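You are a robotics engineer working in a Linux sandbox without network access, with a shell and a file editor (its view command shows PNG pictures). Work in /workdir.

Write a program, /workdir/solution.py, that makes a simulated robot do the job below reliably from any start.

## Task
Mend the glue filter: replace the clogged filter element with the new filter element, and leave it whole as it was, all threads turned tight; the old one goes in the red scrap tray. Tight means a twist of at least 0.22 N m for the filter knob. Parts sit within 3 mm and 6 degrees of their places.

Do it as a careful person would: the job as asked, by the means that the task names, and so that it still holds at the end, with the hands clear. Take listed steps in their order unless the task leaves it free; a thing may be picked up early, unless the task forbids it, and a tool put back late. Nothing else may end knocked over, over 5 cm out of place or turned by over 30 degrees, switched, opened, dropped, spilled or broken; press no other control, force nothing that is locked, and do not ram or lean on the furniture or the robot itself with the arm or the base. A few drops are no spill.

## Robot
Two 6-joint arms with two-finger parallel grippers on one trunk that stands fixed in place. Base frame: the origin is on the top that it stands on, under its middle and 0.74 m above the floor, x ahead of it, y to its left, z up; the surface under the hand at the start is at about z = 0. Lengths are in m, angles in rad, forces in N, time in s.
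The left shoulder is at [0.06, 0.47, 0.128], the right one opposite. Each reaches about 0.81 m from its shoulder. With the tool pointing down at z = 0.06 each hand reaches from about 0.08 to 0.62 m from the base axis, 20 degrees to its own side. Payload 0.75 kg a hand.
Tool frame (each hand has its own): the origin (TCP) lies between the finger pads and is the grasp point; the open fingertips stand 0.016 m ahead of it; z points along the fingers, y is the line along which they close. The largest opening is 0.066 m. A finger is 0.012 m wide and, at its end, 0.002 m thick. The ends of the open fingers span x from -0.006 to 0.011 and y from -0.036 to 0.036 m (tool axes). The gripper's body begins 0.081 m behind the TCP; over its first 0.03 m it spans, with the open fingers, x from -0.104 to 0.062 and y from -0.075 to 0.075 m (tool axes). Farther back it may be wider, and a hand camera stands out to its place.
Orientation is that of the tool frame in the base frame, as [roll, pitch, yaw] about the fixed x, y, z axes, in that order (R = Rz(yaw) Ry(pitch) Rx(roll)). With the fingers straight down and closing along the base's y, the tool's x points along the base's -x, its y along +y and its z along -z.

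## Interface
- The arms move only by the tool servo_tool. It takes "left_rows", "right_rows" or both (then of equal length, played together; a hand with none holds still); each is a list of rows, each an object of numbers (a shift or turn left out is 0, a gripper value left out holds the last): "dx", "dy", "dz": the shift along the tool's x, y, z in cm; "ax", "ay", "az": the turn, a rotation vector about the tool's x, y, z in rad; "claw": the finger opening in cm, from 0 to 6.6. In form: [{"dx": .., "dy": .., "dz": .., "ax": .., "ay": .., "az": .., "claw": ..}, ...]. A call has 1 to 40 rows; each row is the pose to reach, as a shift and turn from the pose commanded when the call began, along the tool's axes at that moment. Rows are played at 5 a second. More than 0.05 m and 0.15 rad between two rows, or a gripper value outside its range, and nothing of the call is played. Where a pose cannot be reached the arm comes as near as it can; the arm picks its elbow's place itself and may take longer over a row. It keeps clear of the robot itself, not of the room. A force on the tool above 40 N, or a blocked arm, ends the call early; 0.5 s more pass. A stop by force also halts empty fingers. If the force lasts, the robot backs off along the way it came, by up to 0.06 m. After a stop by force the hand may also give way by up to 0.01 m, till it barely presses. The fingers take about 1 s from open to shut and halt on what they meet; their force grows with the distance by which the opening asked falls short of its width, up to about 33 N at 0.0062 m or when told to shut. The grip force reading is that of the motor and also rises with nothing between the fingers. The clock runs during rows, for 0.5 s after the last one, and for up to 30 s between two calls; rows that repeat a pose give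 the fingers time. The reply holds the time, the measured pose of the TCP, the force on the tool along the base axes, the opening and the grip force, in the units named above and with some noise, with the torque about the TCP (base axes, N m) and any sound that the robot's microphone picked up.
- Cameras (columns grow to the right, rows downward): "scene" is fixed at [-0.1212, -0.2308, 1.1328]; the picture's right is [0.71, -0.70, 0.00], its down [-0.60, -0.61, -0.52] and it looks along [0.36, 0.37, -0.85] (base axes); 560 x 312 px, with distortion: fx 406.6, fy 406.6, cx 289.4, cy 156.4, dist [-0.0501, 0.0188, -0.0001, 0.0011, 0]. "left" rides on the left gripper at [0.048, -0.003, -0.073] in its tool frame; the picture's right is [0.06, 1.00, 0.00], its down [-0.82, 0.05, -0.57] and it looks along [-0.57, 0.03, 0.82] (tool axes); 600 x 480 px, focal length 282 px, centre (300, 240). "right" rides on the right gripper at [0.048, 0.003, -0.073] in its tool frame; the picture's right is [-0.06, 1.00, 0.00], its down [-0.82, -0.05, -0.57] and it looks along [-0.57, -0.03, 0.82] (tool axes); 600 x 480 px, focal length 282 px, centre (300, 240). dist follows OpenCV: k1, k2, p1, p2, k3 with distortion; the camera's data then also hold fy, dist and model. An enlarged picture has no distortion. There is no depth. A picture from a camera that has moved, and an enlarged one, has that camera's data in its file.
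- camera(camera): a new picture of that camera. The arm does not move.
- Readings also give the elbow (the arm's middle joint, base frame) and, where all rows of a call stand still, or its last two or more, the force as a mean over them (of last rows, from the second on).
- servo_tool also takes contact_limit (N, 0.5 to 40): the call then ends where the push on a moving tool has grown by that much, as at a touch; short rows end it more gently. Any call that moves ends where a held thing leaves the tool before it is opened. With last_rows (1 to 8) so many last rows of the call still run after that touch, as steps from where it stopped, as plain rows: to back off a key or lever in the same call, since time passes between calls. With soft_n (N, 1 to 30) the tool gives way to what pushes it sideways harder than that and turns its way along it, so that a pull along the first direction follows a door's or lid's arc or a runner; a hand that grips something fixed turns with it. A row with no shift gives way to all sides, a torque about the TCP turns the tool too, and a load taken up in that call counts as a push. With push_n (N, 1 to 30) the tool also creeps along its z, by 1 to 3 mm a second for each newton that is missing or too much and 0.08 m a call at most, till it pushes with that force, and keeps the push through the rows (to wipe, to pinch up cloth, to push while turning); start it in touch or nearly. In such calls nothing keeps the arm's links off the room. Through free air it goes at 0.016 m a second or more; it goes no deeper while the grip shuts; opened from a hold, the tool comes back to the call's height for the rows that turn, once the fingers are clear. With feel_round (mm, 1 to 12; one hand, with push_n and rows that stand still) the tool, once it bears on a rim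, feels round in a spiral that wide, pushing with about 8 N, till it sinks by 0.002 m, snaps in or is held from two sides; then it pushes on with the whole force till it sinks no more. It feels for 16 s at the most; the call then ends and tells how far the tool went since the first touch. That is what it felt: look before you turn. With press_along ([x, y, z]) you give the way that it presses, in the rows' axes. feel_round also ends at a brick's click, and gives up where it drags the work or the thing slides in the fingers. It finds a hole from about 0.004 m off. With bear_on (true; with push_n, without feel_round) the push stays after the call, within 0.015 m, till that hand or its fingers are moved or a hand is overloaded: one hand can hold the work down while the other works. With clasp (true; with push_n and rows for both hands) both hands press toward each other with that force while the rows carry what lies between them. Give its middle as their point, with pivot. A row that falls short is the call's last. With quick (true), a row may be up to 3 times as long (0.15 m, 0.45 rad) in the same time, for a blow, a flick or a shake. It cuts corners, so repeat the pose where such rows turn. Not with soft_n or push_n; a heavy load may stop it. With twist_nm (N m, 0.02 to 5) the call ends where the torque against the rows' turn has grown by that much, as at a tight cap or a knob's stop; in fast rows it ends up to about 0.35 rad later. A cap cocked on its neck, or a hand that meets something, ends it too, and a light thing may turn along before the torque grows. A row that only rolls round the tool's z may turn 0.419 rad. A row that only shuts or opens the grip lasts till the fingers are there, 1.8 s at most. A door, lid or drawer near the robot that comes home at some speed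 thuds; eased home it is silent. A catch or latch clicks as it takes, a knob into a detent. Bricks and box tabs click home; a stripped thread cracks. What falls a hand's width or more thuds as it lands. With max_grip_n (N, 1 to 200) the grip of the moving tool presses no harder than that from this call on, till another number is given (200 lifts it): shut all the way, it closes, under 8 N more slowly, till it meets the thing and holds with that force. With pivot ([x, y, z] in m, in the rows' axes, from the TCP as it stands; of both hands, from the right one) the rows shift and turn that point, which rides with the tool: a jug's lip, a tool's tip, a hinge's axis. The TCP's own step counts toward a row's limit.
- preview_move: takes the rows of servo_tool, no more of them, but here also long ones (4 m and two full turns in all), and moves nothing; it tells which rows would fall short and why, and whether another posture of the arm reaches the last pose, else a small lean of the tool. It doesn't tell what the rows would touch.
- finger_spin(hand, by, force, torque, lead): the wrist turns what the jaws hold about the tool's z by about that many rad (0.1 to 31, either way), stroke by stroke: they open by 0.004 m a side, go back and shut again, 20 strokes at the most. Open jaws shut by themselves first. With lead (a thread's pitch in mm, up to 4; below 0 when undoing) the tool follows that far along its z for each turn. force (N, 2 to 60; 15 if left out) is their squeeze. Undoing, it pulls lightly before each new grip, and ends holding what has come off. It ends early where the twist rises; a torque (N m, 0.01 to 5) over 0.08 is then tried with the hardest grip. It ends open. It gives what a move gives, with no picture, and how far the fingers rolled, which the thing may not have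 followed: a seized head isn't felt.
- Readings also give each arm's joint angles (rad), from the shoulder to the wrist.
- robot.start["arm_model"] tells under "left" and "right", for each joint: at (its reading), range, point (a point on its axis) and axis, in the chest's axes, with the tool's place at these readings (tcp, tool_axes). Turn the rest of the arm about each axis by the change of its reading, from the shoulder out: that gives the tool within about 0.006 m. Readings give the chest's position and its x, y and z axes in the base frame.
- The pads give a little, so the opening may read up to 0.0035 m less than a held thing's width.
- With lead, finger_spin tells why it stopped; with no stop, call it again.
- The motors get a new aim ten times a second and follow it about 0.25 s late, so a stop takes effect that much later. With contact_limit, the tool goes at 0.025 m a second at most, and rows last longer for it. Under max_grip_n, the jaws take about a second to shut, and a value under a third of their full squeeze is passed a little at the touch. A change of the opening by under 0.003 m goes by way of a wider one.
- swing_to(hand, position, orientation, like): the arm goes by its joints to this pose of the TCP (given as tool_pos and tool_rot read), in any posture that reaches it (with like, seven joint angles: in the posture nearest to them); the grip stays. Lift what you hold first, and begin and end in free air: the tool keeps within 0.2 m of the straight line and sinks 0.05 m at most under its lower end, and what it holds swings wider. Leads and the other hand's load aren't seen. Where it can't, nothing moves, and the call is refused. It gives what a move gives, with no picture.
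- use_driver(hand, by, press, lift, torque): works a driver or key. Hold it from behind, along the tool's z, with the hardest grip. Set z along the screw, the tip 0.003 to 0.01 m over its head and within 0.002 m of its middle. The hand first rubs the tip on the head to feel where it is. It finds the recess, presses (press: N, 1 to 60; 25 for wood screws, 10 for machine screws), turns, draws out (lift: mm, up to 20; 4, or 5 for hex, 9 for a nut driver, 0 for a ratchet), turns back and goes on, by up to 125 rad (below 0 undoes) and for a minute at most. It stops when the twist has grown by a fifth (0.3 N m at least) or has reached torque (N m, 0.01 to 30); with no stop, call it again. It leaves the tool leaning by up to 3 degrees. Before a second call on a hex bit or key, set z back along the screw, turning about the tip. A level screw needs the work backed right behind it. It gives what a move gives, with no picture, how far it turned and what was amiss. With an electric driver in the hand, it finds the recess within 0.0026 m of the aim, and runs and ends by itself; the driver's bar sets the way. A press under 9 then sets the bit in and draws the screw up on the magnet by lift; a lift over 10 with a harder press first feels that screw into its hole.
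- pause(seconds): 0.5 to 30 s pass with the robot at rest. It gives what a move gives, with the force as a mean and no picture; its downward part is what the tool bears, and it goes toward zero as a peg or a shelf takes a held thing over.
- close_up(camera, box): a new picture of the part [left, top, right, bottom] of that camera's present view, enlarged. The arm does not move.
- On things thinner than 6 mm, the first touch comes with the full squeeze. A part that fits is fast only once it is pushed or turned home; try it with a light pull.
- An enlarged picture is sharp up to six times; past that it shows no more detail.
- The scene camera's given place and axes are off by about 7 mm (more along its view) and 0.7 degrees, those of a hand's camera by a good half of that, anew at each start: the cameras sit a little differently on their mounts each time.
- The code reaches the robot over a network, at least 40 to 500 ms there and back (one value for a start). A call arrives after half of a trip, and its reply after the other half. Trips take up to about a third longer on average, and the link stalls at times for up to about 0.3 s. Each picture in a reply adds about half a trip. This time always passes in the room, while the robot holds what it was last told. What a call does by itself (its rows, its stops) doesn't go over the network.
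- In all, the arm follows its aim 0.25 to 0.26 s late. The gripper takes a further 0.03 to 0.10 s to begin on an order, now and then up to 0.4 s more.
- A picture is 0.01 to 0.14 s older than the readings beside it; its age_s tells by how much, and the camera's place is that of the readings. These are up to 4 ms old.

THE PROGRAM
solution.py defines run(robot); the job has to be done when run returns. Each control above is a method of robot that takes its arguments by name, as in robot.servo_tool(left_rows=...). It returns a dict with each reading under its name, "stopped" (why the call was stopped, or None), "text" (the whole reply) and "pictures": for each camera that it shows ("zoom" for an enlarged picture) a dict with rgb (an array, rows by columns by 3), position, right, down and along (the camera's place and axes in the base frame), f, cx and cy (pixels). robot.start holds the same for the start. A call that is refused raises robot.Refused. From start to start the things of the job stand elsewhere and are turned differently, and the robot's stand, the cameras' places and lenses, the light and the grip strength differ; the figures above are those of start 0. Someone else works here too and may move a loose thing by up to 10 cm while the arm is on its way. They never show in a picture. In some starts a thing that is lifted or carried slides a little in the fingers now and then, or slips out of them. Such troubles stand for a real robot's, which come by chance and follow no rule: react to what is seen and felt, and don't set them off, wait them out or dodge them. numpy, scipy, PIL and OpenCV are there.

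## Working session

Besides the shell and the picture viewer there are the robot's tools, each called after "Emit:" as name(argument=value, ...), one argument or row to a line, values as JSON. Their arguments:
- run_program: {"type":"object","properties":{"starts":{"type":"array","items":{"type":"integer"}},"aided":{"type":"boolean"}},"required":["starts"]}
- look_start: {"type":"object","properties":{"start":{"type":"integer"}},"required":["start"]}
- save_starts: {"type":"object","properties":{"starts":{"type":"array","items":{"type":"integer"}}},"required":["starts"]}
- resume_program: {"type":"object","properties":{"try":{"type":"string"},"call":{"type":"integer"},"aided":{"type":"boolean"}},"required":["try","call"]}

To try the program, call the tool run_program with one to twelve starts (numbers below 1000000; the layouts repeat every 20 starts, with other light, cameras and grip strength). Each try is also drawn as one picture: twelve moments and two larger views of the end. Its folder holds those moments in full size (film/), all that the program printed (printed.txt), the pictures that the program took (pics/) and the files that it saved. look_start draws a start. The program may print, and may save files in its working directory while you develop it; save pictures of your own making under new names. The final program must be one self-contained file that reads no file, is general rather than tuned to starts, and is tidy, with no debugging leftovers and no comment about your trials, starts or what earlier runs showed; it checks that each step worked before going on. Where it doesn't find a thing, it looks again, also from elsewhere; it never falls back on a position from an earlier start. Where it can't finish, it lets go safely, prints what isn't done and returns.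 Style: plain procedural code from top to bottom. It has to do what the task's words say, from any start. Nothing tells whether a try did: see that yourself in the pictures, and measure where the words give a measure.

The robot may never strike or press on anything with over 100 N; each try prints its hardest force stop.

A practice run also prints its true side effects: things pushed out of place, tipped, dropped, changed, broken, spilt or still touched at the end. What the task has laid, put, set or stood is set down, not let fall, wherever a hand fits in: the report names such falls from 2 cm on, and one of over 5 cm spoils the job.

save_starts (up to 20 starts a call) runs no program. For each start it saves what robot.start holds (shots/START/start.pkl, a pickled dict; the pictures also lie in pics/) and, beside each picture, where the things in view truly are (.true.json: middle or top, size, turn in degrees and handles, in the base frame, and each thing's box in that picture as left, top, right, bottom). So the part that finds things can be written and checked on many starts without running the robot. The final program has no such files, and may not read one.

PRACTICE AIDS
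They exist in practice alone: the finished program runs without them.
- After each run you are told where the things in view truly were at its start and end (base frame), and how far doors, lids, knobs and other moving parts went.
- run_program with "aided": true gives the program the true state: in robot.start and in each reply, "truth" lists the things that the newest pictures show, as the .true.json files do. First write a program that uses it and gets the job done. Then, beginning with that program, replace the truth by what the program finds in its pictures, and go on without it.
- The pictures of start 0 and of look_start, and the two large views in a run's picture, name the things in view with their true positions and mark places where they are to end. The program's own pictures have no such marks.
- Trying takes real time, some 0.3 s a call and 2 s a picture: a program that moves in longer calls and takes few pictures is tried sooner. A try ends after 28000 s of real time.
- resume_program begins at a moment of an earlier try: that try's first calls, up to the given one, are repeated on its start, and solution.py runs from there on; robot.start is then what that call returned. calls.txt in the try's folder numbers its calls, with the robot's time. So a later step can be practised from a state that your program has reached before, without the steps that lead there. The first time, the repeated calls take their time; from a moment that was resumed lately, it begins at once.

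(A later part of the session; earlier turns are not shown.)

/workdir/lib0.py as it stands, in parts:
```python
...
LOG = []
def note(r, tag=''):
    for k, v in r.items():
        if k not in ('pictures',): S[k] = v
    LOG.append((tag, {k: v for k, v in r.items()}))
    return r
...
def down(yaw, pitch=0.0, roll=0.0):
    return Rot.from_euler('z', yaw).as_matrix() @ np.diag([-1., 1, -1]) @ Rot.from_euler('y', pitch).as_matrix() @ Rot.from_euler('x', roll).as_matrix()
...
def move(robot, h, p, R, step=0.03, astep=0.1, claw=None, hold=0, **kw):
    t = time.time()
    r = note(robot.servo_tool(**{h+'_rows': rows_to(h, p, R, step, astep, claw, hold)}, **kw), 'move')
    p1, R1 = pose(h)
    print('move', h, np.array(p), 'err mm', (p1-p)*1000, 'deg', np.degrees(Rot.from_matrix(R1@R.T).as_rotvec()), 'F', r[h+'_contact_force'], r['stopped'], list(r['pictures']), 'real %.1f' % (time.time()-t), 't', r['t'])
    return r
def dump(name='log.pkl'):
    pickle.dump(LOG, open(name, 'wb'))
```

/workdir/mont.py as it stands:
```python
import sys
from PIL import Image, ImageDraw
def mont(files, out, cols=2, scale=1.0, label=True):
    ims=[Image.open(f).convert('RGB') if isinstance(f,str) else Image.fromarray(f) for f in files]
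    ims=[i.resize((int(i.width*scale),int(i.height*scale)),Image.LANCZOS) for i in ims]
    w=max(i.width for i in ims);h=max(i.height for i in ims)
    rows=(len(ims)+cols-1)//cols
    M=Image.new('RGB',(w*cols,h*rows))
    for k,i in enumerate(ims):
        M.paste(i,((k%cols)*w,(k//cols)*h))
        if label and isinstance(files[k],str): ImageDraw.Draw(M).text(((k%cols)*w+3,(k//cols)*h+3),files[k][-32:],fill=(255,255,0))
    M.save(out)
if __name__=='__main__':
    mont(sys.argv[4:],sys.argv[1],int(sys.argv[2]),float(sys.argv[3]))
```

View /workdir/runs/003_start0/film.png

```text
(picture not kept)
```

```bash
cd /workdir; python3 mont.py v/a.png 3 1.0 runs/003_start0/pics/00[1-9]*.png runs/003_start0/pics/01*.png
```

```text
(no output)
```

View /workdir/v/a.png

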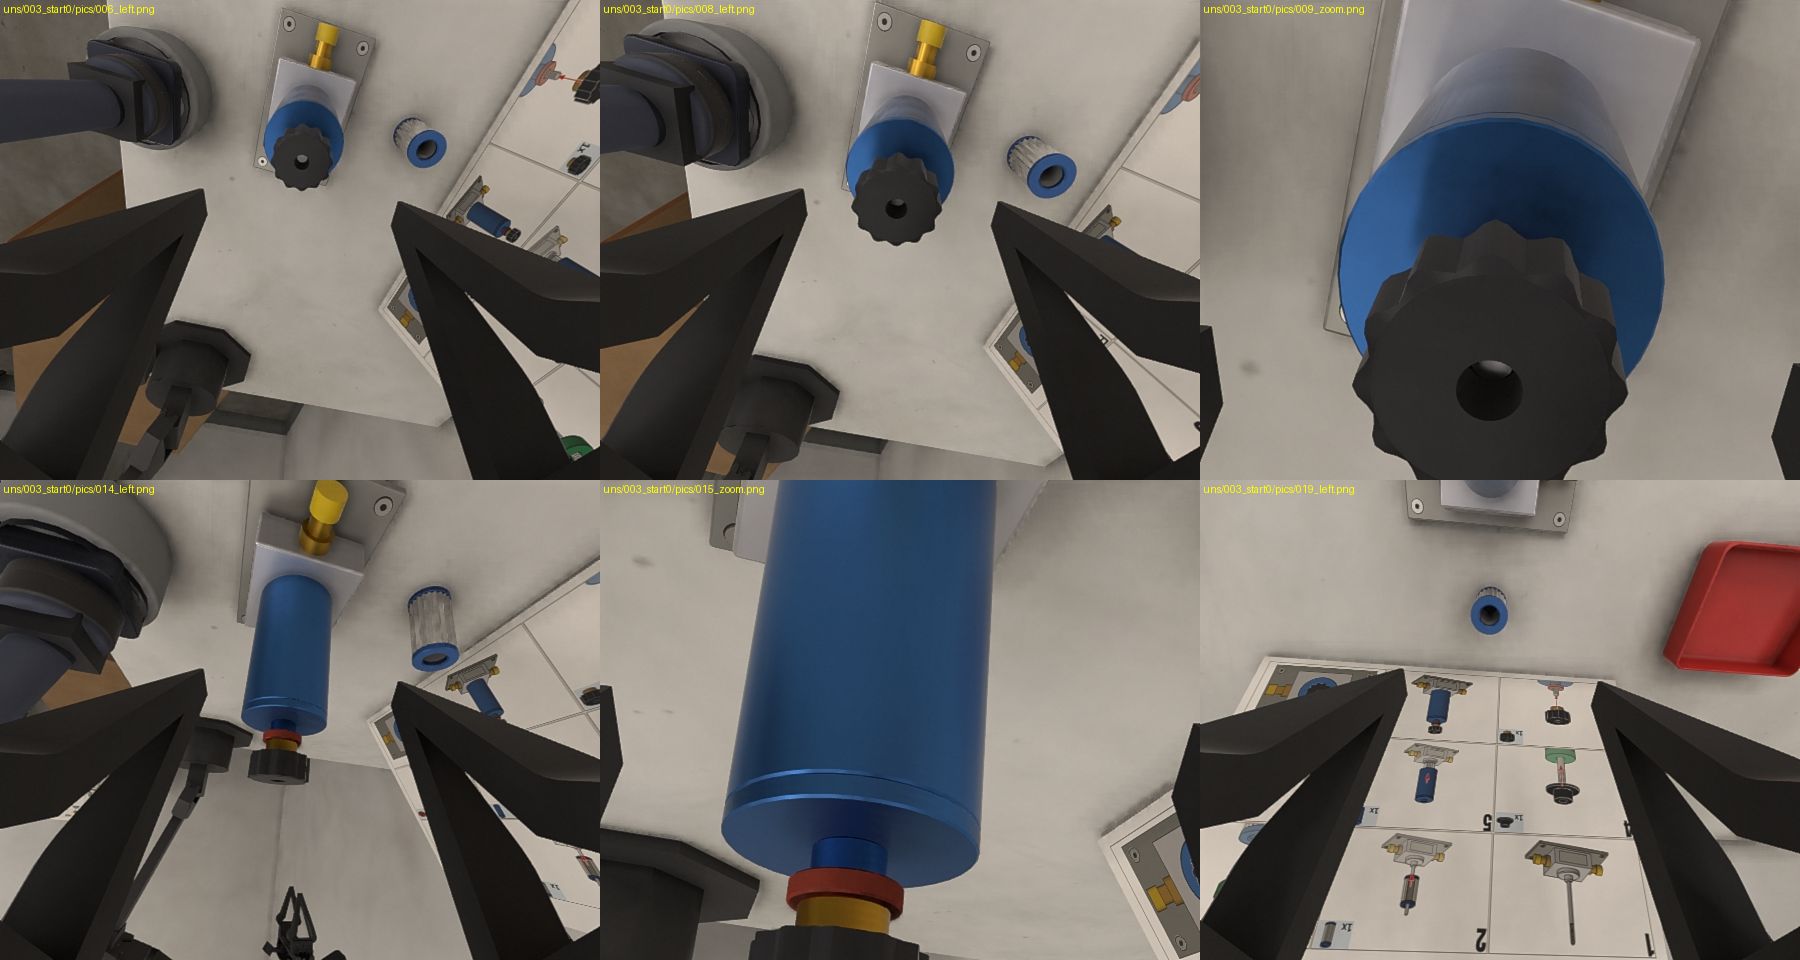

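```bash
cd /workdir; cat lib0.py > solution.py; cat >> solution.py <<'EOF'
def shot(robot,h,zoom=None):
    r = robot.camera(camera=h); LOG.append(('pic', dict(S, pic=r['pictures'][h], hand=h)))
    if zoom:
        p=r['pictures'][h]; d=np.array([0.148,0.02,0.03])-p['position']
        u=p['cx']+p['f']*(d@p['right'])/(d@p['along']); v=p['cy']+p['f']*(d@p['down'])/(d@p['along'])
        u=np.clip(u,150,450); v=np.clip(v,120,360)
        r = robot.close_up(camera=h,box=[int(u-150),int(v-120),int(u+150),int(v+120)]); LOG.append(('zoom', dict(S, pic=r['pictures']['zoom'], hand=h)))
def run(robot):
    note(robot.start)
    for h,sg in (('left',1),('right',-1)):
        y0=-1.38*sg
        move(robot,h,[0.2,0.25*sg,0.30],down(y0))
        P=[(0.148,0.02,0.25,0,0,0),(0.148,0.02,0.22,0,0,0),(0.148,0.02,0.19,0,0,0),(0.148,0.02,0.22,0,0,0),(0.148,0.02,0.25,0,0,0),
           (0.148,0.02+0.05*sg,0.22,0,0,0),(0.148,0.02+0.10*sg,0.16,0,0,0),(0.148,0.02+0.10*sg,0.10,0,0,0),(0.148,0.02+0.10*sg,0.22,0,0,0),
           (0.2,0.02+0.05*sg,0.22,0,0,0),(0.11,0.02+0.05*sg,0.22,0,0,0),(0.148,0.02,0.22,0.5,0,0),(0.148,0.02,0.22,-0.5,0,0),
           (0.148,0.02,0.22,0,0.15,0),(0.148,0.02,0.22,0,-0.15,0),(0.148,0.02,0.22,0,0,0.15),(0.148,0.02,0.22,0,0,-0.15),(0.148,0.02,0.22,0,0,0),
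           (0.148,0.02,0.22,-1.0*sg,0,0),(0.148,0.02,0.22,-1.76*sg,0,0),(0.148,0.02,0.22,0,0,0),(0.148,0.02,0.22,1.0*sg,0,0),(0.148,0.02,0.22,0,0,0)]
        for x,y,z,a,b,c in P:
            move(robot,h,[x,y,z],down(y0+a,b,c))
            shot(robot,h,True)
        move(robot,h,[0.2,0.3*sg,0.30],down(y0))
    dump()
EOF
```

```text
(no output)
```

Emit:
run_program(
  starts=[0],
  aided=true,
)

```text
start 0: the program ran to its end; ended at 115 s after 142 calls; force stops 0; side effects: none; picture: runs/004_start0/film.png
truly, at the start (base frame, m): new filter element middle [0.262, 0.026, 0.03], turned -3.0 degrees; filter housing middle [0.148, 0.02, 0.087], turned -90.0 degrees; filter knob middle [0.148, 0.02, 0.155], turned -90.0 degrees; red scrap tray top [0.248, 0.3, 0.004], turned -90.0 degrees; red scrap tray middle [0.248, 0.3, 0.018], turned -90.0 degrees
truly, at the end (base frame, m): new filter element middle [0.262, 0.026, 0.03], turned -3.0 degrees; filter housing middle [0.148, 0.02, 0.087], turned -90.0 degrees; fibre washer middle [0.148, 0.02, 0.141], turned -90.0 degrees; filter knob middle [0.148, 0.02, 0.155], turned -90.0 degrees; red scrap tray top [0.248, 0.3, 0.004], turned -90.0 degrees; red scrap tray middle [0.248, 0.3, 0.018], turned -90.0 degrees; leaflet middle [0.435, -0.025, 0.133], turned -90.0 degrees
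97] F [-1.5, -8.3, -4.3] None [] real 0.4 t 69.1
move right [ 0.148 -0.03   0.22 ] err mm [  0.4   3.7 -10.6] deg [-1.5802  0.2777  0.2634] F [1.5, 6.9, 2.4] None [] real 0.5 t 70.8
move right [ 0.148 -0.08   0.16 ] err mm [-0.1  0.2  2. ] deg [-0.0733  0.2239 -0.0808] F [1.2, 6.0, 1.4] None [] real 0.5 t 72.5
move right [ 0.148 -0.08   0.1  ] err mm [ 0.4 -0.5 13. ] deg [ 1.9638 -0.4066 -0.1956] F [0.4, 0.7, 2.0] None [] real 0.5 t 74.2
move right [ 0.148 -0.08   0.22 ] err mm [  1.4   1.2 -18.4] deg [-1.9518  0.4693  0.0324] F [0.2, -0.6, -1.8] None [] real 0.6 t 76.1
move right [ 0.2  -0.03  0.22] err mm [-1.2 -2.9 15. ] deg [ 1.4247 -0.4813  0.2604] F [-2.8, -6.5, -4.2] None [] real 0.6 t 77.9
move right [ 0.11 -0.03  0.22] err mm [  2.5   5.  -11.2] deg [-1.5235 -0.0287 -0.2483] F [0.2, 7.0, 3.4] None [] real 0.6 t 79.8
move right [0.148 0.02  0.22 ] err mm [-3.  -4.3 11.4] deg [ 1.5688 -0.0175 -0.1443] F [-2.1, -8.4, -3.5] None [] real 0.9 t 82.1
move right [0.148 0.02  0.22 ] err mm [0.3 1.3 1.1] deg [-0.1301 -0.1595  0.7788] F [-1.4, -9.5, -4.0] None [] real 1.1 t 85.2
move right [0.148 0.02  0.22 ] err mm [ 1.1 -0.4  0.5] deg [-0.0609  0.2777 -0.9797] F [-1.6, -9.4, -2.8] None [] real 0.8 t 87.5
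move right [0.148 0.02  0.22 ] err mm [  0.8   2.7 -15. ] deg [-1.7404  0.3555  0.2662] F [1.3, 8.1, 3.4] None [] real 0.7 t 89.7
move right [0.148 0.02  0.22 ] err mm [-1.7 -3.9 13.9] deg [ 2.3093 -0.124   0.3266] F [-1.0, -8.8, -3.8] None [] real 0.5 t 91.2
move right [0.148 0.02  0.22 ] err mm [1.  0.2 0.8] deg [-0.5849 -0.9019 -0.249 ] F [-2.5, -9.3, -3.8] None [] real 0.6 t 93.0
move right [0.148 0.02  0.22 ] err mm [ 0.3  2.2 -3.5] deg [-0.2056  1.0652  0.3169] F [0.5, 2.1, 2.4] None [] real 0.6 t 94.7
move right [0.148 0.02  0.22 ] err mm [ 0.3  1.1 -8.9] deg [-1.0761 -0.077  -0.6013] F [1.5, 4.4, -0.1] None [] real 1.2 t 97.8
move right [0.148 0.02  0.22 ] err mm [-0.7  0.1 -3.3] deg [-0.3204 -0.1147  0.2055] F [0.1, 9.9, 3.2] None [] real 1.0 t 100.5
move right [0.148 0.02  0.22 ] err mm [-0.2 -0.7  0.9] deg [-0.1169 -0.0018  0.6069] F [-0.2, -3.2, -3.5] None [] real 1.8 t 105.4
move right [0.148 0.02  0.22 ] err mm [0.2 0.6 1.1] deg [ 0.2549 -0.0832  0.0343] F [2.3, 7.7, 1.7] None [] real 1.1 t 108.7
move right [0.148 0.02  0.22 ] err mm [-0.6 -0.8  2.5] deg [ 0.0178  0.0895 -0.6536] F [1.1, 2.8, 0.9] None [] real 1.0 t 111.8
move right [ 0.2 -0.3  0.3] err mm [ 2.9 -1.3  0.3] deg [1.7592 0.0489 0.2688] F [3.7, 2.4, 3.1] None [] real 1.2 t 115.3
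```

```bash
cd /workdir; head -30 runs/004_start0/printed.txt; python3 mont.py v/a.png 6 0.5 runs/004_start0/pics/*zoom.png; F=(runs/004_start0/pics/*zoom.png); python3 mont.py v/b.png 3 1 ${F[1]} ${F[6]} ${F[7]} ${F[18]} ${F[19]} ${F[21]}
```

```text
move left [0.2  0.25 0.3 ] err mm [-1.3  1.8  1.4] deg [ 0.4195 -0.6532  0.2507] F [-0.6, 1.4, -0.4] None [] real 1.3 t 3.5
move left [0.148 0.02  0.25 ] err mm [-0.1 -0.4 -1.7] deg [ 0.3413 -0.2612 -0.3212] F [-1.2, 6.9, -3.8] None [] real 0.9 t 5.9
move left [0.148 0.02  0.22 ] err mm [-1.2 -3.9 -6.4] deg [ 1.1646  0.3157 -0.2049] F [1.5, -4.9, 0.9] None [] real 0.4 t 7.2
move left [0.148 0.02  0.19 ] err mm [ 0.  -1.  -6.2] deg [0.6356 0.3333 0.1392] F [1.3, -8.2, 2.1] None [] real 0.4 t 8.6
move left [0.148 0.02  0.22 ] err mm [ 0.2 -0.4 -5.6] deg [-0.1299  0.0676  0.1951] F [-0.3, 0.1, -3.0] None [] real 0.4 t 10.0
move left [0.148 0.02  0.25 ] err mm [0.  3.9 9.2] deg [-1.0299 -0.4082 -0.032 ] F [0.1, 4.0, -3.9] None [] real 0.4 t 11.6
move left [0.148 0.07  0.22 ] err mm [-1.2 -2.  -1.8] deg [ 0.8937  0.2069 -0.0337] F [1.3, -5.8, 1.8] None [] real 0.6 t 13.4
move left [0.148 0.12  0.16 ] err mm [ 0.4 -0.1  1.8] deg [-0.4003 -0.0422 -0.1487] F [2.0, -4.9, 0.4] None [] real 0.5 t 15.1
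move left [0.148 0.12  0.1  ] err mm [ 1.7 -2.  11.5] deg [-1.8631 -0.3237 -0.0918] F [0.1, -1.6, 2.0] None [] real 0.5 t 16.9
move left [0.148 0.12  0.22 ] err mm [  0.5   0.5 -16.6] deg [1.9076 0.3956 0.1956] F [-0.5, 0.1, -2.8] None [] real 0.6 t 18.8
move left [0.2  0.07 0.22] err mm [-2.3  2.1 13.1] deg [-1.367  -0.4747  0.0832] F [-2.2, 4.1, -3.0] None [] real 0.5 t 20.5
move left [0.11 0.07 0.22] err mm [ 3.9 -4.  -9.3] deg [ 1.3461  0.2819 -0.1483] F [0.2, -6.2, 1.7] None [] real 0.6 t 22.2
move left [0.148 0.02  0.22 ] err mm [-4.3  3.5 10.1] deg [-1.4241 -0.1617 -0.3859] F [-1.9, 6.3, -2.8] None [] real 0.8 t 24.5
move left [0.148 0.02  0.22 ] err mm [1.8 0.3 0.2] deg [0.246  0.0185 0.5965] F [-2.0, 6.9, -2.7] None [] real 1.0 t 27.6
move left [0.148 0.02  0.22 ] err mm [ 0.2 -0.6  0.5] deg [-0.05   -0.0437 -0.3255] F [-1.9, 7.8, -3.6] None [] real 0.8 t 30.0
move left [0.148 0.02  0.22 ] err mm [ -0.5  -2.9 -12.5] deg [1.839  0.4487 0.0685] F [1.0, -7.0, 2.3] None [] real 0.6 t 31.8
move left [0.148 0.02  0.22 ] err mm [-0.3  4.  12.2] deg [-2.0222 -0.7076  0.0864] F [-1.5, 5.8, -3.3] None [] real 0.5 t 33.3
move left [0.148 0.02  0.22 ] err mm [-0.1  0.  -0.2] deg [-0.112   0.5857 -0.2058] F [-0.9, 6.6, -3.1] None [] real 0.5 t 35.0
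move left [0.148 0.02  0.22 ] err mm [-0.6  0.4 -1.2] deg [ 0.5532 -0.7442  0.135 ] F [0.4, 4.2, -1.5] None [] real 0.5 t 36.5
move left [0.148 0.02  0.22 ] err mm [ 0.6 -1.5  0.4] deg [-0.2905  0.4357  0.1948] F [-0.6, -1.3, 1.7] None [] real 1.2 t 40.1
move left [0.148 0.02  0.22 ] err mm [ 1.3 -1.1 -0.1] deg [-0.0344  0.1144  0.3099] F [-0.1, -0.4, 0.5] None [] real 0.8 t 42.8
move left [0.148 0.02  0.22 ] err mm [-0.4  0.  -4.3] deg [ 0.5237  0.0036 -1.0084] F [0.5, 0.4, -0.1] None [] real 1.5 t 47.5
move left [0.148 0.02  0.22 ] err mm [-1.2  0.  -3.3] deg [0.499  0.2335 0.2512] F [-0.4, 3.5, -3.1] None [] real 1.1 t 51.0
move left [0.148 0.02  0.22 ] err mm [ 1.4  0.2 -2.2] deg [ 0.3211 -0.1461  0.5958] F [0.9, -3.7, 1.4] None [] real 1.1 t 54.3
move left [0.2 0.3 0.3] err mm [ 2.6 -1.3  1.4] deg [-1.3331 -0.0427 -0.4374] F [2.1, -2.3, 1.6] None [] real 1.0 t 57.4
move right [ 0.2  -0.25  0.3 ] err mm [-0.9 -3.  -2.5] deg [-0.7366 -0.1811 -0.4798] F [-1.7, -3.2, -3.1] None [] real 1.3 t 60.9
move right [0.148 0.02  0.25 ] err mm [-0.4  2.6  0.3] deg [-0.2631 -0.1602  0.6646] F [-1.2, -7.2, -4.4] None [] real 1.5 t 63.7
move right [0.148 0.02  0.22 ] err mm [ -0.1   3.4 -14. ] deg [-1.6359 -0.0092 -0.0761] F [2.6, 10.4, 3.1] None [] real 0.5 t 65.2
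move right [0.148 0.02  0.19 ] err mm [-0.6  0.7  0.3] deg [-0.119  -0.0115 -0.0806] F [1.8, 8.9, 2.5] None [] real 0.4 t 66.5
move right [0.148 0.02  0.22 ] err mm [-1.1 -2.4  4.9] deg [ 0.9173 -0.0849 -0.0799] F [-1.3, -5.4, -3.9] None [] real 0.4 t 67.8
```

View /workdir/v/b.png

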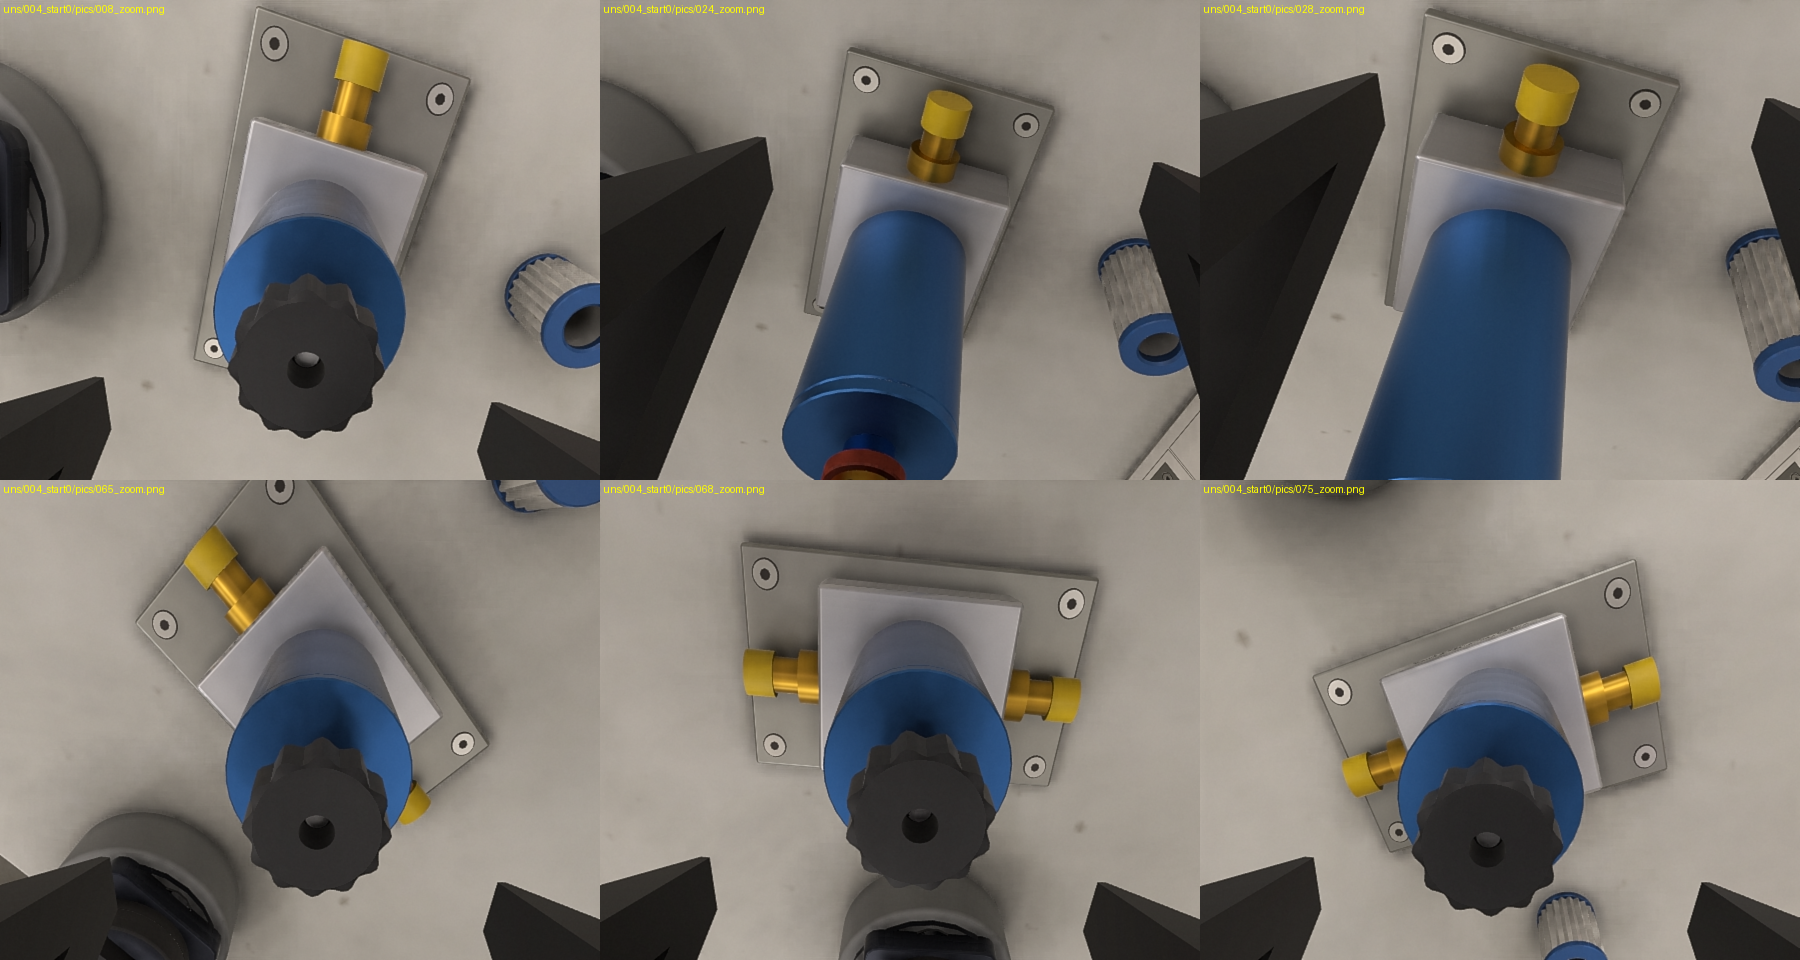

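```bash
cd /workdir; cat > dv.py <<'EOF'
import numpy as np, pickle, cv2
from scipy.spatial.transform import Rotation as Rot
from scipy.optimize import least_squares
from mont import mont
np.set_printoptions(precision=4, suppress=True, linewidth=200)
def camR(p):
    M=np.array([p['right'],p['down'],p['along']]).T
    u,_,vt=np.linalg.svd(M); return u@vt
def proj(p,X,c=None,R=None):
    c=p['position'] if c is None else c; R=camR(p) if R is None else R
    q=(np.asarray(X)-c)@R
    return np.stack([p['cx']+p['f']*q[...,0]/q[...,2],p['cy']+p['f']*q[...,1]/q[...,2]],-1)
def back(p,uv,z,c=None,R=None):
    c=p['position'] if c is None else c; R=camR(p) if R is None else R
    uv=np.asarray(uv,float)
    d=np.stack([(uv[...,0]-p['cx'])/p['f'],(uv[...,1]-p['cy'])/p['f'],np.ones(uv.shape[:-1])],-1)@R.T
    return c+d*((z-c[2])/d[...,2:])
EOF
python3 - <<'EOF'
from dv import *
L=pickle.load(open('runs/004_start0/log.pkl','rb'))
Z=[d for t,d in L if t=='zoom']
p=Z[19]['pic']; print({k:v for k,v in p.items() if k!='rgb'})
print(back(p,[(165,94), (471,124), (174,265), (435,287)],0.005))
print(back(p,[(141,64), (498,100), (157,282), (449,306)],0.005))
print(back(p,[(220,106), (421,125)],0.035))
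print(back(p,[(320,345)],0.166))
p=Z[1]['pic']
print(back(p,[(274,43), (440,98), (214,348)],0.005))
print(back(p,[(253,118), (427,173)],0.035))
print(back(p,[(306,370)],0.166))
EOF
```

```text
{'position': array([0.1965, 0.0225, 0.2924]), 'right': array([ 0.0663, -0.9978,  0.0003]), 'down': array([-0.8156, -0.054 ,  0.5762]), 'along': array([-0.5749, -0.0384, -0.8173]), 'f': 563.6, 'cx': 302.0, 'cy': 480.0, 'age_s': 0.114}
[[ 0.1888  0.0797  0.005 ]
 [ 0.1868 -0.0513  0.005 ]
 [ 0.1192  0.0804  0.005 ]
 [ 0.1172 -0.0498  0.005 ]]
[[ 0.1984  0.0888  0.005 ]
 [ 0.196  -0.0607  0.005 ]
 [ 0.1104  0.0894  0.005 ]
 [ 0.1082 -0.0589  0.005 ]]
[[ 0.1872  0.0531  0.035 ]
 [ 0.1862 -0.0244  0.035 ]]
[[0.1466 0.0149 0.166 ]]
[[ 0.1222  0.0774  0.005 ]
 [ 0.1926  0.0767  0.005 ]
 [ 0.1202 -0.0524  0.005 ]]
[[0.121  0.052  0.035 ]
 [0.1909 0.0511 0.035 ]]
[[0.1498 0.0127 0.166 ]]
```

```bash
cd /workdir; cat > edge0.py <<'EOF'
from dv import *
from scipy.ndimage import gaussian_filter1d
def circle(c,r,n=48,a0=0,a1=2*np.pi,axis=None):
    a=np.linspace(a0,a1,n,endpoint=False)
    P=np.array(c)+r*np.stack([np.cos(a),np.sin(a),0*a],1); T=np.stack([-np.sin(a),np.cos(a),0*a],1)
    return P,T
def line(a,b,n=16):
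    a=np.array(a,float);b=np.array(b,float); s=np.linspace(0.08,0.92,n)[:,None]
    return a+s*(b-a),np.tile((b-a)/np.linalg.norm(b-a),(n,1))
def hidden(P,c,cyls,boxes=()):
    out=np.zeros(len(P),bool)
    for (x,y,r,z0,z1) in cyls:
        for z in np.linspace(z0,z1,12):
            t=(z-P[:,2])/(c[2]-P[:,2]); Q=P+t[:,None]*(c-P)
            out|=(t>0.005)&(t<1)&(np.hypot(Q[:,0]-x,Q[:,1]-y)<r)
    for (x,y,hx,hy,z0,z1) in boxes:
        for z in np.linspace(z0,z1,8):
            t=(z-P[:,2])/(c[2]-P[:,2]); Q=P+t[:,None]*(c-P)
            out|=(t>0.005)&(t<1)&(abs(Q[:,0]-x)<hx)&(abs(Q[:,1]-y)<hy)
    return out
def measure(p,img,P,T,c,R,W):
    uv=proj(p,P,c,R); t=proj(p,P+1e-4*T,c,R)-uv; t/=np.linalg.norm(t,axis=1,keepdims=True); n=np.stack([t[:,1],-t[:,0]],1)
    s=np.arange(-W-2,W+2.01,0.5)
    prof=0
    for k in (-1,0,1):
        m=(uv[:,None]+s[None,:,None]*n[:,None]+k*t[:,None]-0.5).astype(np.float32)
        prof=prof+cv2.remap(img,m[...,0],m[...,1],cv2.INTER_LINEAR,borderMode=cv2.BORDER_REPLICATE)/3
    g=np.linalg.norm(gaussian_filter1d(prof,1.5,axis=1,order=1),axis=2)*2
    g[:,:4]=0;g[:,-4:]=0
    i=np.argmax(g*np.exp(-0.5*(s/W)**2),1); k=np.arange(len(P))
    a,b,d=g[k,i-1],g[k,i],g[k,np.minimum(i+1,len(s)-1)]
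    off=s[i]+0.5*np.clip(0.5*(a-d)/np.minimum(a-2*b+d,-1e-6),-1,1)
    H,Wd=img.shape[:2]
    ok=(b>3)&(uv[:,0]>3)&(uv[:,0]<Wd-3)&(uv[:,1]>3)&(uv[:,1]<H-3)
    return uv+off[:,None]*n,n,ok
def screws(p):
    g=cv2.cvtColor(p['rgb'],cv2.COLOR_RGB2GRAY).astype(np.float32)
    lg=np.log(g+10)
    out=[]
    s=p['f']/560*3.0
    d=cv2.GaussianBlur(lg,(0,0),s*1.8)-cv2.GaussianBlur(lg,(0,0),s)
    mx=cv2.dilate(d,np.ones((9,9)))
    for v,u in zip(*np.nonzero((d==mx)&(d>0.12))):
        if min(u,v)<12 or u>g.shape[1]-13 or v>g.shape[0]-13: continue
        a=np.linspace(0,6.283,16,endpoint=False); ring=g[np.round(v+2.6*s*np.sin(a)).astype(int),np.round(u+2.6*s*np.cos(a)).astype(int)]
        if np.sort(ring)[2]<1.4*g[v,u]: continue
        w=g[v-9:v+10,u-9:u+10]; th=(np.median(ring)+g[v,u])/2
        n,lab=cv2.connectedComponents((w<th).astype(np.uint8)); m=cv2.dilate((lab==lab[9,9]).astype(np.uint8),np.ones((3,3)))>0
        wt=np.clip((np.median(ring)-w)/(np.median(ring)-g[v,u]),0,1)*m
        yy,xx=np.mgrid[-9:10,-9:10]
        out.append((u+(wt*xx).sum()/wt.sum()+0.5,v+(wt*yy).sum()/wt.sum()+0.5))
    return np.array(out).reshape(-1,2)
EOF
cat > cal0.py <<'EOF'
from edge0 import *
L=pickle.load(open('runs/004_start0/log.pkl','rb'))
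Z=[d for t,d in L if t=='zoom']
O=np.array([0.148,0.02,0])
names=['sx','sy','sz','px','py','pz','bx','by','hr','hz','kz','kr']
th0=np.array([.035,.065,.006,.045,.075,.005,.035,.038,.027,.129,.166,.004])
def model(th):
    sx,sy,sz,px,py,pz,bx,by,hr,hz,kz,kr=th
    E=[]
    for (x,y,z) in ((bx,by,.035),):
        C=[(x,y,z),(-x,y,z),(-x,-y,z),(x,-y,z)]
        for i in range(4): E.append(line(C[i],C[(i+1)%4]))
    E.append(circle((0,0,hz),hr,64)); E.append(circle((0,0,kz),kr,24))
    P=np.vstack([e[0] for e in E])+O;T=np.vstack([e[1] for e in E])
    Sc=O+np.array([(a*sx,b*sy,sz) for a in(1,-1) for b in (1,-1)])
    return P,T,Sc
def cam(p,x): return p['position']+x[:3], Rot.from_rotvec(x[3:6]).as_matrix()@camR(p)
views=[]
for d in Z:
    p=d['pic']; img=p['rgb'].astype(np.float32)
    P,T,Sc=model(th0); sc=screws(p); pr=proj(p,Sc)
    pairs=[(i,sc[np.argmin(np.linalg.norm(sc-pr[i],axis=1))]) for i in range(4) if len(sc) and np.linalg.norm(sc-pr[i],axis=1).min()<45]
    views.append(dict(d=d,p=p,img=img,pairs=pairs,x=np.zeros(6),m=None))
def res(v,x,th,w=1):
    P,T,Sc=model(th); c,R=cam(v['p'],x)
    r=[x[:3]/0.01*w,x[3:]/0.04*w]+[3*(proj(v['p'],Sc[i],c,R)-q) for i,q in v['pairs']]
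    if v['m'] is not None:
        q,n,ok=v['m']; r.append(((proj(v['p'],P,c,R)-q)*n).sum(1)[ok])
    return np.concatenate(r)
def meas(v,th,W):
    P,T,Sc=model(th); c,R=cam(v['p'],v['x'])
    q,n,ok=measure(v['p'],v['img'],P,T,c,R,W)
    ok&=~hidden(P,c,[(*O[:2],.028,.035,.128),(*O[:2],.019,.15,.1655)])
    v['m']=(q,n,ok)
for v in views:
    v['x']=least_squares(lambda x:res(v,x,th0),v['x'],loss='soft_l1',x_scale=0.01).x
    for W in (16,12,8,5,3):
        meas(v,th0,W); v['x']=least_squares(lambda x:res(v,x,th0),v['x'],loss='cauchy',f_scale=W/4,x_scale=0.01).x
th=th0.copy()
for it in range(4):
    # Schur-type Gauss-Newton over the dimensions
    A=np.eye(len(th))/0.004**2; b=-(th-th0)/0.004**2
    A[1,1]+=1e12; b[1]+=-(th[1]-.065)*1e12
    for v in views:
        meas(v,th,3); v['x']=least_squares(lambda x:res(v,x,th,0.3),v['x'],loss='cauchy',f_scale=.5,x_scale=0.01).x
        r=res(v,v['x'],th,.3); w=1/np.sqrt(1+(r/.5)**2)
        Jx=np.array([(res(v,v['x']+1e-6*e,th,.3)-r)/1e-6 for e in np.eye(6)]).T*w[:,None]
        Jt=np.array([(res(v,v['x'],th+1e-6*e,.3)-r)/1e-6 for e in np.eye(len(th))]).T*w[:,None]
        Jp=Jt-Jx@np.linalg.lstsq(Jx,Jt,rcond=None)[0]
        A+=Jp.T@Jp; b-=Jp.T@(r*w)
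    th=th+np.linalg.solve(A,b); print(dict(zip(names,np.round(th*1000,2).tolist())))
ims=[]
for v in views:
    v['x']=least_squares(lambda x:res(v,x,th,0.1),v['x'],loss='cauchy',f_scale=.5,x_scale=0.01).x
    d=v['d'];h=d['hand']; r=res(v,v['x'],th)[6:]
    print(h,np.array(d[h+'_tool_pos']),np.array(d[h+'_joint angles'])[[0,1,3,4,5,6]],'dpos',np.round(v['x'][:3]*1000,1),'drot',np.round(np.degrees(v['x'][3:]),2),len(v['pairs']),np.median(abs(r)).round(2))
    im=v['p']['rgb'].copy(); P,T,Sc=model(th); c,R=cam(v['p'],v['x'])
    for u in np.vstack([proj(v['p'],P,c,R)[v['m'][2]],proj(v['p'],Sc,c,R)]): cv2.circle(im,(int(u[0]),int(u[1])),1,(0,255,0),-1)
    ims.append(im)
mont(ims[:12],'v/a.png',4,0.8)
pickle.dump([dict(d={k:x for k,x in v['d'].items() if k!='pic'},p={k:x for k,x in v['p'].items() if k!='rgb'},x=v['x']) for v in views],open('cal0.pkl','wb'))
EOF
python3 cal0.py
```

```text
{'sx': 34.96, 'sy': 65.0, 'sz': 6.3, 'px': 45.0, 'py': 75.0, 'pz': 5.0, 'bx': 35.01, 'by': 38.31, 'hr': 26.96, 'hz': 129.42, 'kz': 166.05, 'kr': 4.12}
{'sx': 34.96, 'sy': 65.0, 'sz': 6.43, 'px': 45.0, 'py': 75.0, 'pz': 5.0, 'bx': 35.04, 'by': 38.56, 'hr': 26.93, 'hz': 129.69, 'kz': 166.12, 'kr': 4.21}
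{'sx': 34.98, 'sy': 65.0, 'sz': 6.4, 'px': 45.0, 'py': 75.0, 'pz': 5.0, 'bx': 35.08, 'by': 38.68, 'hr': 26.87, 'hz': 130.07, 'kz': 166.4, 'kr': 4.26}
{'sx': 35.0, 'sy': 65.0, 'sz': 6.62, 'px': 45.0, 'py': 75.0, 'pz': 5.0, 'bx': 35.16, 'by': 38.76, 'hr': 26.84, 'hz': 130.49, 'kz': 166.79, 'kr': 4.28}
left [0.1479 0.0196 0.2483] [ 1.381  0.38   0.977 -0.005  1.791 -0.007] dpos [2.6 7.7 0.6] drot [0.12 2.29 0.61] 3 0.14
left [0.1468 0.0161 0.2136] [ 1.381  0.384  1.087  0.002  1.691 -0.003] dpos [2.3 7.  1.3] drot [0.15 2.33 0.88] 3 0.15
left [0.148  0.019  0.1838] [1.377 0.363 1.222 0.003 1.571 0.   ] dpos [1.9 6.8 1.3] drot [0.16 2.37 1.04] 2 0.12
left [0.1482 0.0196 0.2144] [1.377 0.353 1.134 0.002 1.653 0.   ] dpos [2.3 7.2 1. ] drot [0.12 2.36 0.85] 3 0.13
left [0.148  0.0239 0.2592] [ 1.377  0.353  0.983 -0.003  1.789 -0.005] dpos [2.4 7.5 0.8] drot [0.1  2.26 0.56] 3 0.15
left [0.1468 0.068  0.2182] [ 1.36   0.188  1.361  0.     1.607 -0.023] dpos [2.8 7.5 0.6] drot [-0.09  2.55  0.56] 2 0.32
left [0.1484 0.1199 0.1618] [ 1.323  0.026  1.763  0.     1.346 -0.059] dpos [ 3.2  8.2 -1.9] drot [-0.89  2.75  0.62] 2 0.36
left [0.1497 0.118  0.1115] [ 1.319  0.065  1.89   0.002  1.155 -0.063] dpos [-0.8 -4.3 -6.5] drot [0.97 0.78 1.68] 2 0.15
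left [0.1485 0.1205 0.2034] [ 1.325  0.028  1.62  -0.002  1.527 -0.054] dpos [ 1.1 13.2 -0.5] drot [-1.54  2.31  0.83] 2 0.7
left [0.1977 0.0721 0.2331] [ 1.237  0.197  1.3    0.     1.62  -0.141] dpos [ 1.4 10.2  1. ] drot [-0.87  2.26  0.97] 3 0.33
left [0.1139 0.066  0.2107] [1.438 0.18  1.398 0.    1.588 0.054] dpos [3.1 8.  0.9] drot [0.04 2.42 0.44] 3 0.31
left [0.1437 0.0235 0.2301] [1.384 0.323 1.129 0.002 1.667 0.497] dpos [-37.6  36.4 -24.1] drot [-6.86 -6.82 -0.5 ] 4 0.46
left [0.1498 0.0203 0.2202] [ 1.374  0.36   1.103  0.     1.684 -0.496] dpos [ 24.9  27.  -16.9] drot [-4.64  6.88  0.4 ] 4 0.32
left [0.1482 0.0194 0.2205] [ 1.379  0.489  0.904 -0.002  1.899 -0.009] dpos [2.8 7.5 2. ] drot [0.16 2.24 0.69] 3 0.16
left [0.1475 0.0171 0.2075] [1.379 0.272 1.283 0.002 1.471 0.   ] dpos [-0.1 -5.7  4.2] drot [3.07 0.53 1.04] 0 0.37
left [0.1477 0.024  0.2322] [ 1.312  0.318  1.136  0.148  1.662 -0.054] dpos [1.9 6.8 1.8] drot [0.03 2.31 0.62] 2 0.17
left [0.1479 0.02   0.2198] [ 1.438  0.356  1.117 -0.14   1.676  0.04 ] dpos [-22.5  40.6 -11.3] drot [-7.62 -3.25  1.05] 4 0.6
left [0.1474 0.0204 0.2188] [ 1.384  0.36   1.11  -0.014  1.681  0.005] dpos [2.1 7.2 1.1] drot [0.13 2.33 0.87] 3 0.12
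left [0.1486 0.0185 0.2204] [ 1.374  0.36   1.105  0.007  1.676 -1.004] dpos [ 3.7  7.3 -0.6] drot [0.04 1.85 0.81] 2 0.27
left [0.1493 0.0189 0.2199] [ 1.375  0.36   1.105  0.002  1.677 -1.759] dpos [ 6.7  5.7 -1.6] drot [0.06 2.33 0.83] 4 0.16
left [0.1476 0.02   0.2157] [ 1.379  0.36   1.119 -0.002  1.672 -0.019] dpos [1.9 7.1 1.3] drot [0.11 2.31 0.88] 3 0.14
left [0.1468 0.02   0.2167] [1.379 0.36  1.117 0.002 1.676 1.002] dpos [0.7 4.1 2.6] drot [0.24 2.35 0.87] 4 0.24
left [0.1494 0.0202 0.2178] [ 1.377  0.36   1.114 -0.003  1.676  0.005] dpos [-54.6  29.2 -29.7] drot [ -5.96 -10.85   2.07] 4 0.84
right [0.1476 0.0226 0.2503] [ 1.396  0.623  0.56  -0.003  1.962  0.002] dpos [ 1.5 -0.3  9.6] drot [-0.47 -0.44 -1.14] 3 0.17
right [0.1479 0.0234 0.206 ] [ 1.396  0.572  0.805 -0.005  1.792  0.016] dpos [1.4 0.1 9.7] drot [-0.5  -0.5  -0.94] 3 0.16
right [0.1474 0.0207 0.1903] [1.395 0.518 0.948 0.    1.677 0.016] dpos [ 1.7 -0.2  9.6] drot [-0.47 -0.47 -0.89] 3 0.14
right [0.1469 0.0176 0.2249] [1.395 0.513 0.841 0.002 1.773 0.016] dpos [ 1.7 -0.5  9.6] drot [-0.51 -0.44 -0.97] 3 0.15
right [0.1476 0.0179 0.2587] [1.393 0.572 0.621 0.002 1.927 0.014] dpos [ 1.3 -0.7  9.6] drot [-0.32 -0.42 -1.13] 3 0.12
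right [ 0.1484 -0.0263  0.2094] [ 1.374  0.351  1.154  0.     1.665 -0.01 ] dpos [ 1.7 -0.1  9.6] drot [-0.47 -0.54 -0.8 ] 2 0.09
right [ 0.1479 -0.0798  0.162 ] [ 1.347  0.155  1.593  0.003  1.395 -0.031] dpos [ 2.6 -0.2  9.3] drot [-0.38 -0.27 -0.52] 2 0.18
right [ 0.1484 -0.0805  0.113 ] [ 1.347  0.173  1.74   0.002  1.196 -0.031] dpos [ 2.9 -1.7  7.7] drot [ 0.29  0.04 -0.38] 2 0.24
right [ 0.1494 -0.0788  0.2016] [ 1.346  0.168  1.445  0.     1.566 -0.035] dpos [ 2. -5.  9.] drot [ 0.51 -0.59 -0.65] 2 0.32
right [ 0.1988 -0.0329  0.235 ] [ 1.264  0.34   1.082  0.     1.691 -0.12 ] dpos [ 2.1 -2.9  9.1] drot [-0.05 -0.36 -0.85] 2 0.37
right [ 0.1125 -0.025   0.2088] [ 1.454  0.332  1.187 -0.003  1.651  0.077] dpos [ 2.2 -0.2  9.8] drot [-0.38 -0.54 -0.86] 3 0.14
right [0.145  0.0157 0.2314] [ 1.396  0.496  0.848  0.003  1.77  -0.482] dpos [ 26.  -29.5  -3.1] drot [ 5.85  4.61 -0.6 ] 4 0.62
right [0.1483 0.0213 0.2211] [ 1.395  0.548  0.794 -0.002  1.801  0.499] dpos [ 0.9 -0.8  9.7] drot [-0.38 -0.57 -0.73] 2 0.17
right [0.1491 0.0196 0.2205] [1.388 0.766 0.41  0.009 2.117 0.028] dpos [ 1.1  1.1 10.1] drot [-0.48 -0.58 -1.13] 3 0.15
right [0.1488 0.0227 0.205 ] [ 1.393  0.428  1.054 -0.002  1.543  0.009] dpos [ 1.6 -1.   9.6] drot [-0.49 -0.36 -0.9 ] 0 0.13
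right [0.1463 0.0161 0.2339] [ 1.454  0.494  0.85  -0.15   1.766  0.04 ] dpos [ 0.3 -0.6  9.8] drot [-0.02 -0.52 -1.11] 2 0.15
right [0.149  0.0202 0.2208] [ 1.339  0.55   0.798  0.136  1.805 -0.007] dpos [ 2.1 -0.5  9.3] drot [-0.72 -0.6  -0.85] 2 0.13
right [0.1483 0.0222 0.2165] [1.386 0.553 0.801 0.019 1.794 0.003] dpos [ 1.7 -0.2  9.6] drot [-0.51 -0.47 -0.93] 3 0.14
right [0.1483 0.0211 0.2111] [ 1.395  0.553  0.82  -0.005  1.785 -0.977] dpos [ 2.8  0.7 10.1] drot [-0.49 -0.32 -0.91] 3 0.24
right [0.1473 0.0201 0.2167] [ 1.396  0.541  0.822 -0.003  1.784 -1.749] dpos [ 1.3  1.3 10.1] drot [-0.4  -0.83 -0.97] 4 0.15
right [0.1478 0.0193 0.2209] [1.393 0.538 0.812 0.    1.794 0.002] dpos [ 1.7 -0.1  9.7] drot [-0.49 -0.47 -0.97] 3 0.12
right [0.1482 0.0206 0.2211] [1.393 0.538 0.815 0.    1.785 1.012] dpos [ 0.5 -0.8  9. ] drot [-0.26 -0.47 -0.9 ] 4 0.18
right [0.1474 0.0192 0.2225] [1.393 0.536 0.812 0.002 1.796 0.024] dpos [ 1.7 -0.1  9.5] drot [-0.5  -0.44 -0.96] 3 0.11
```

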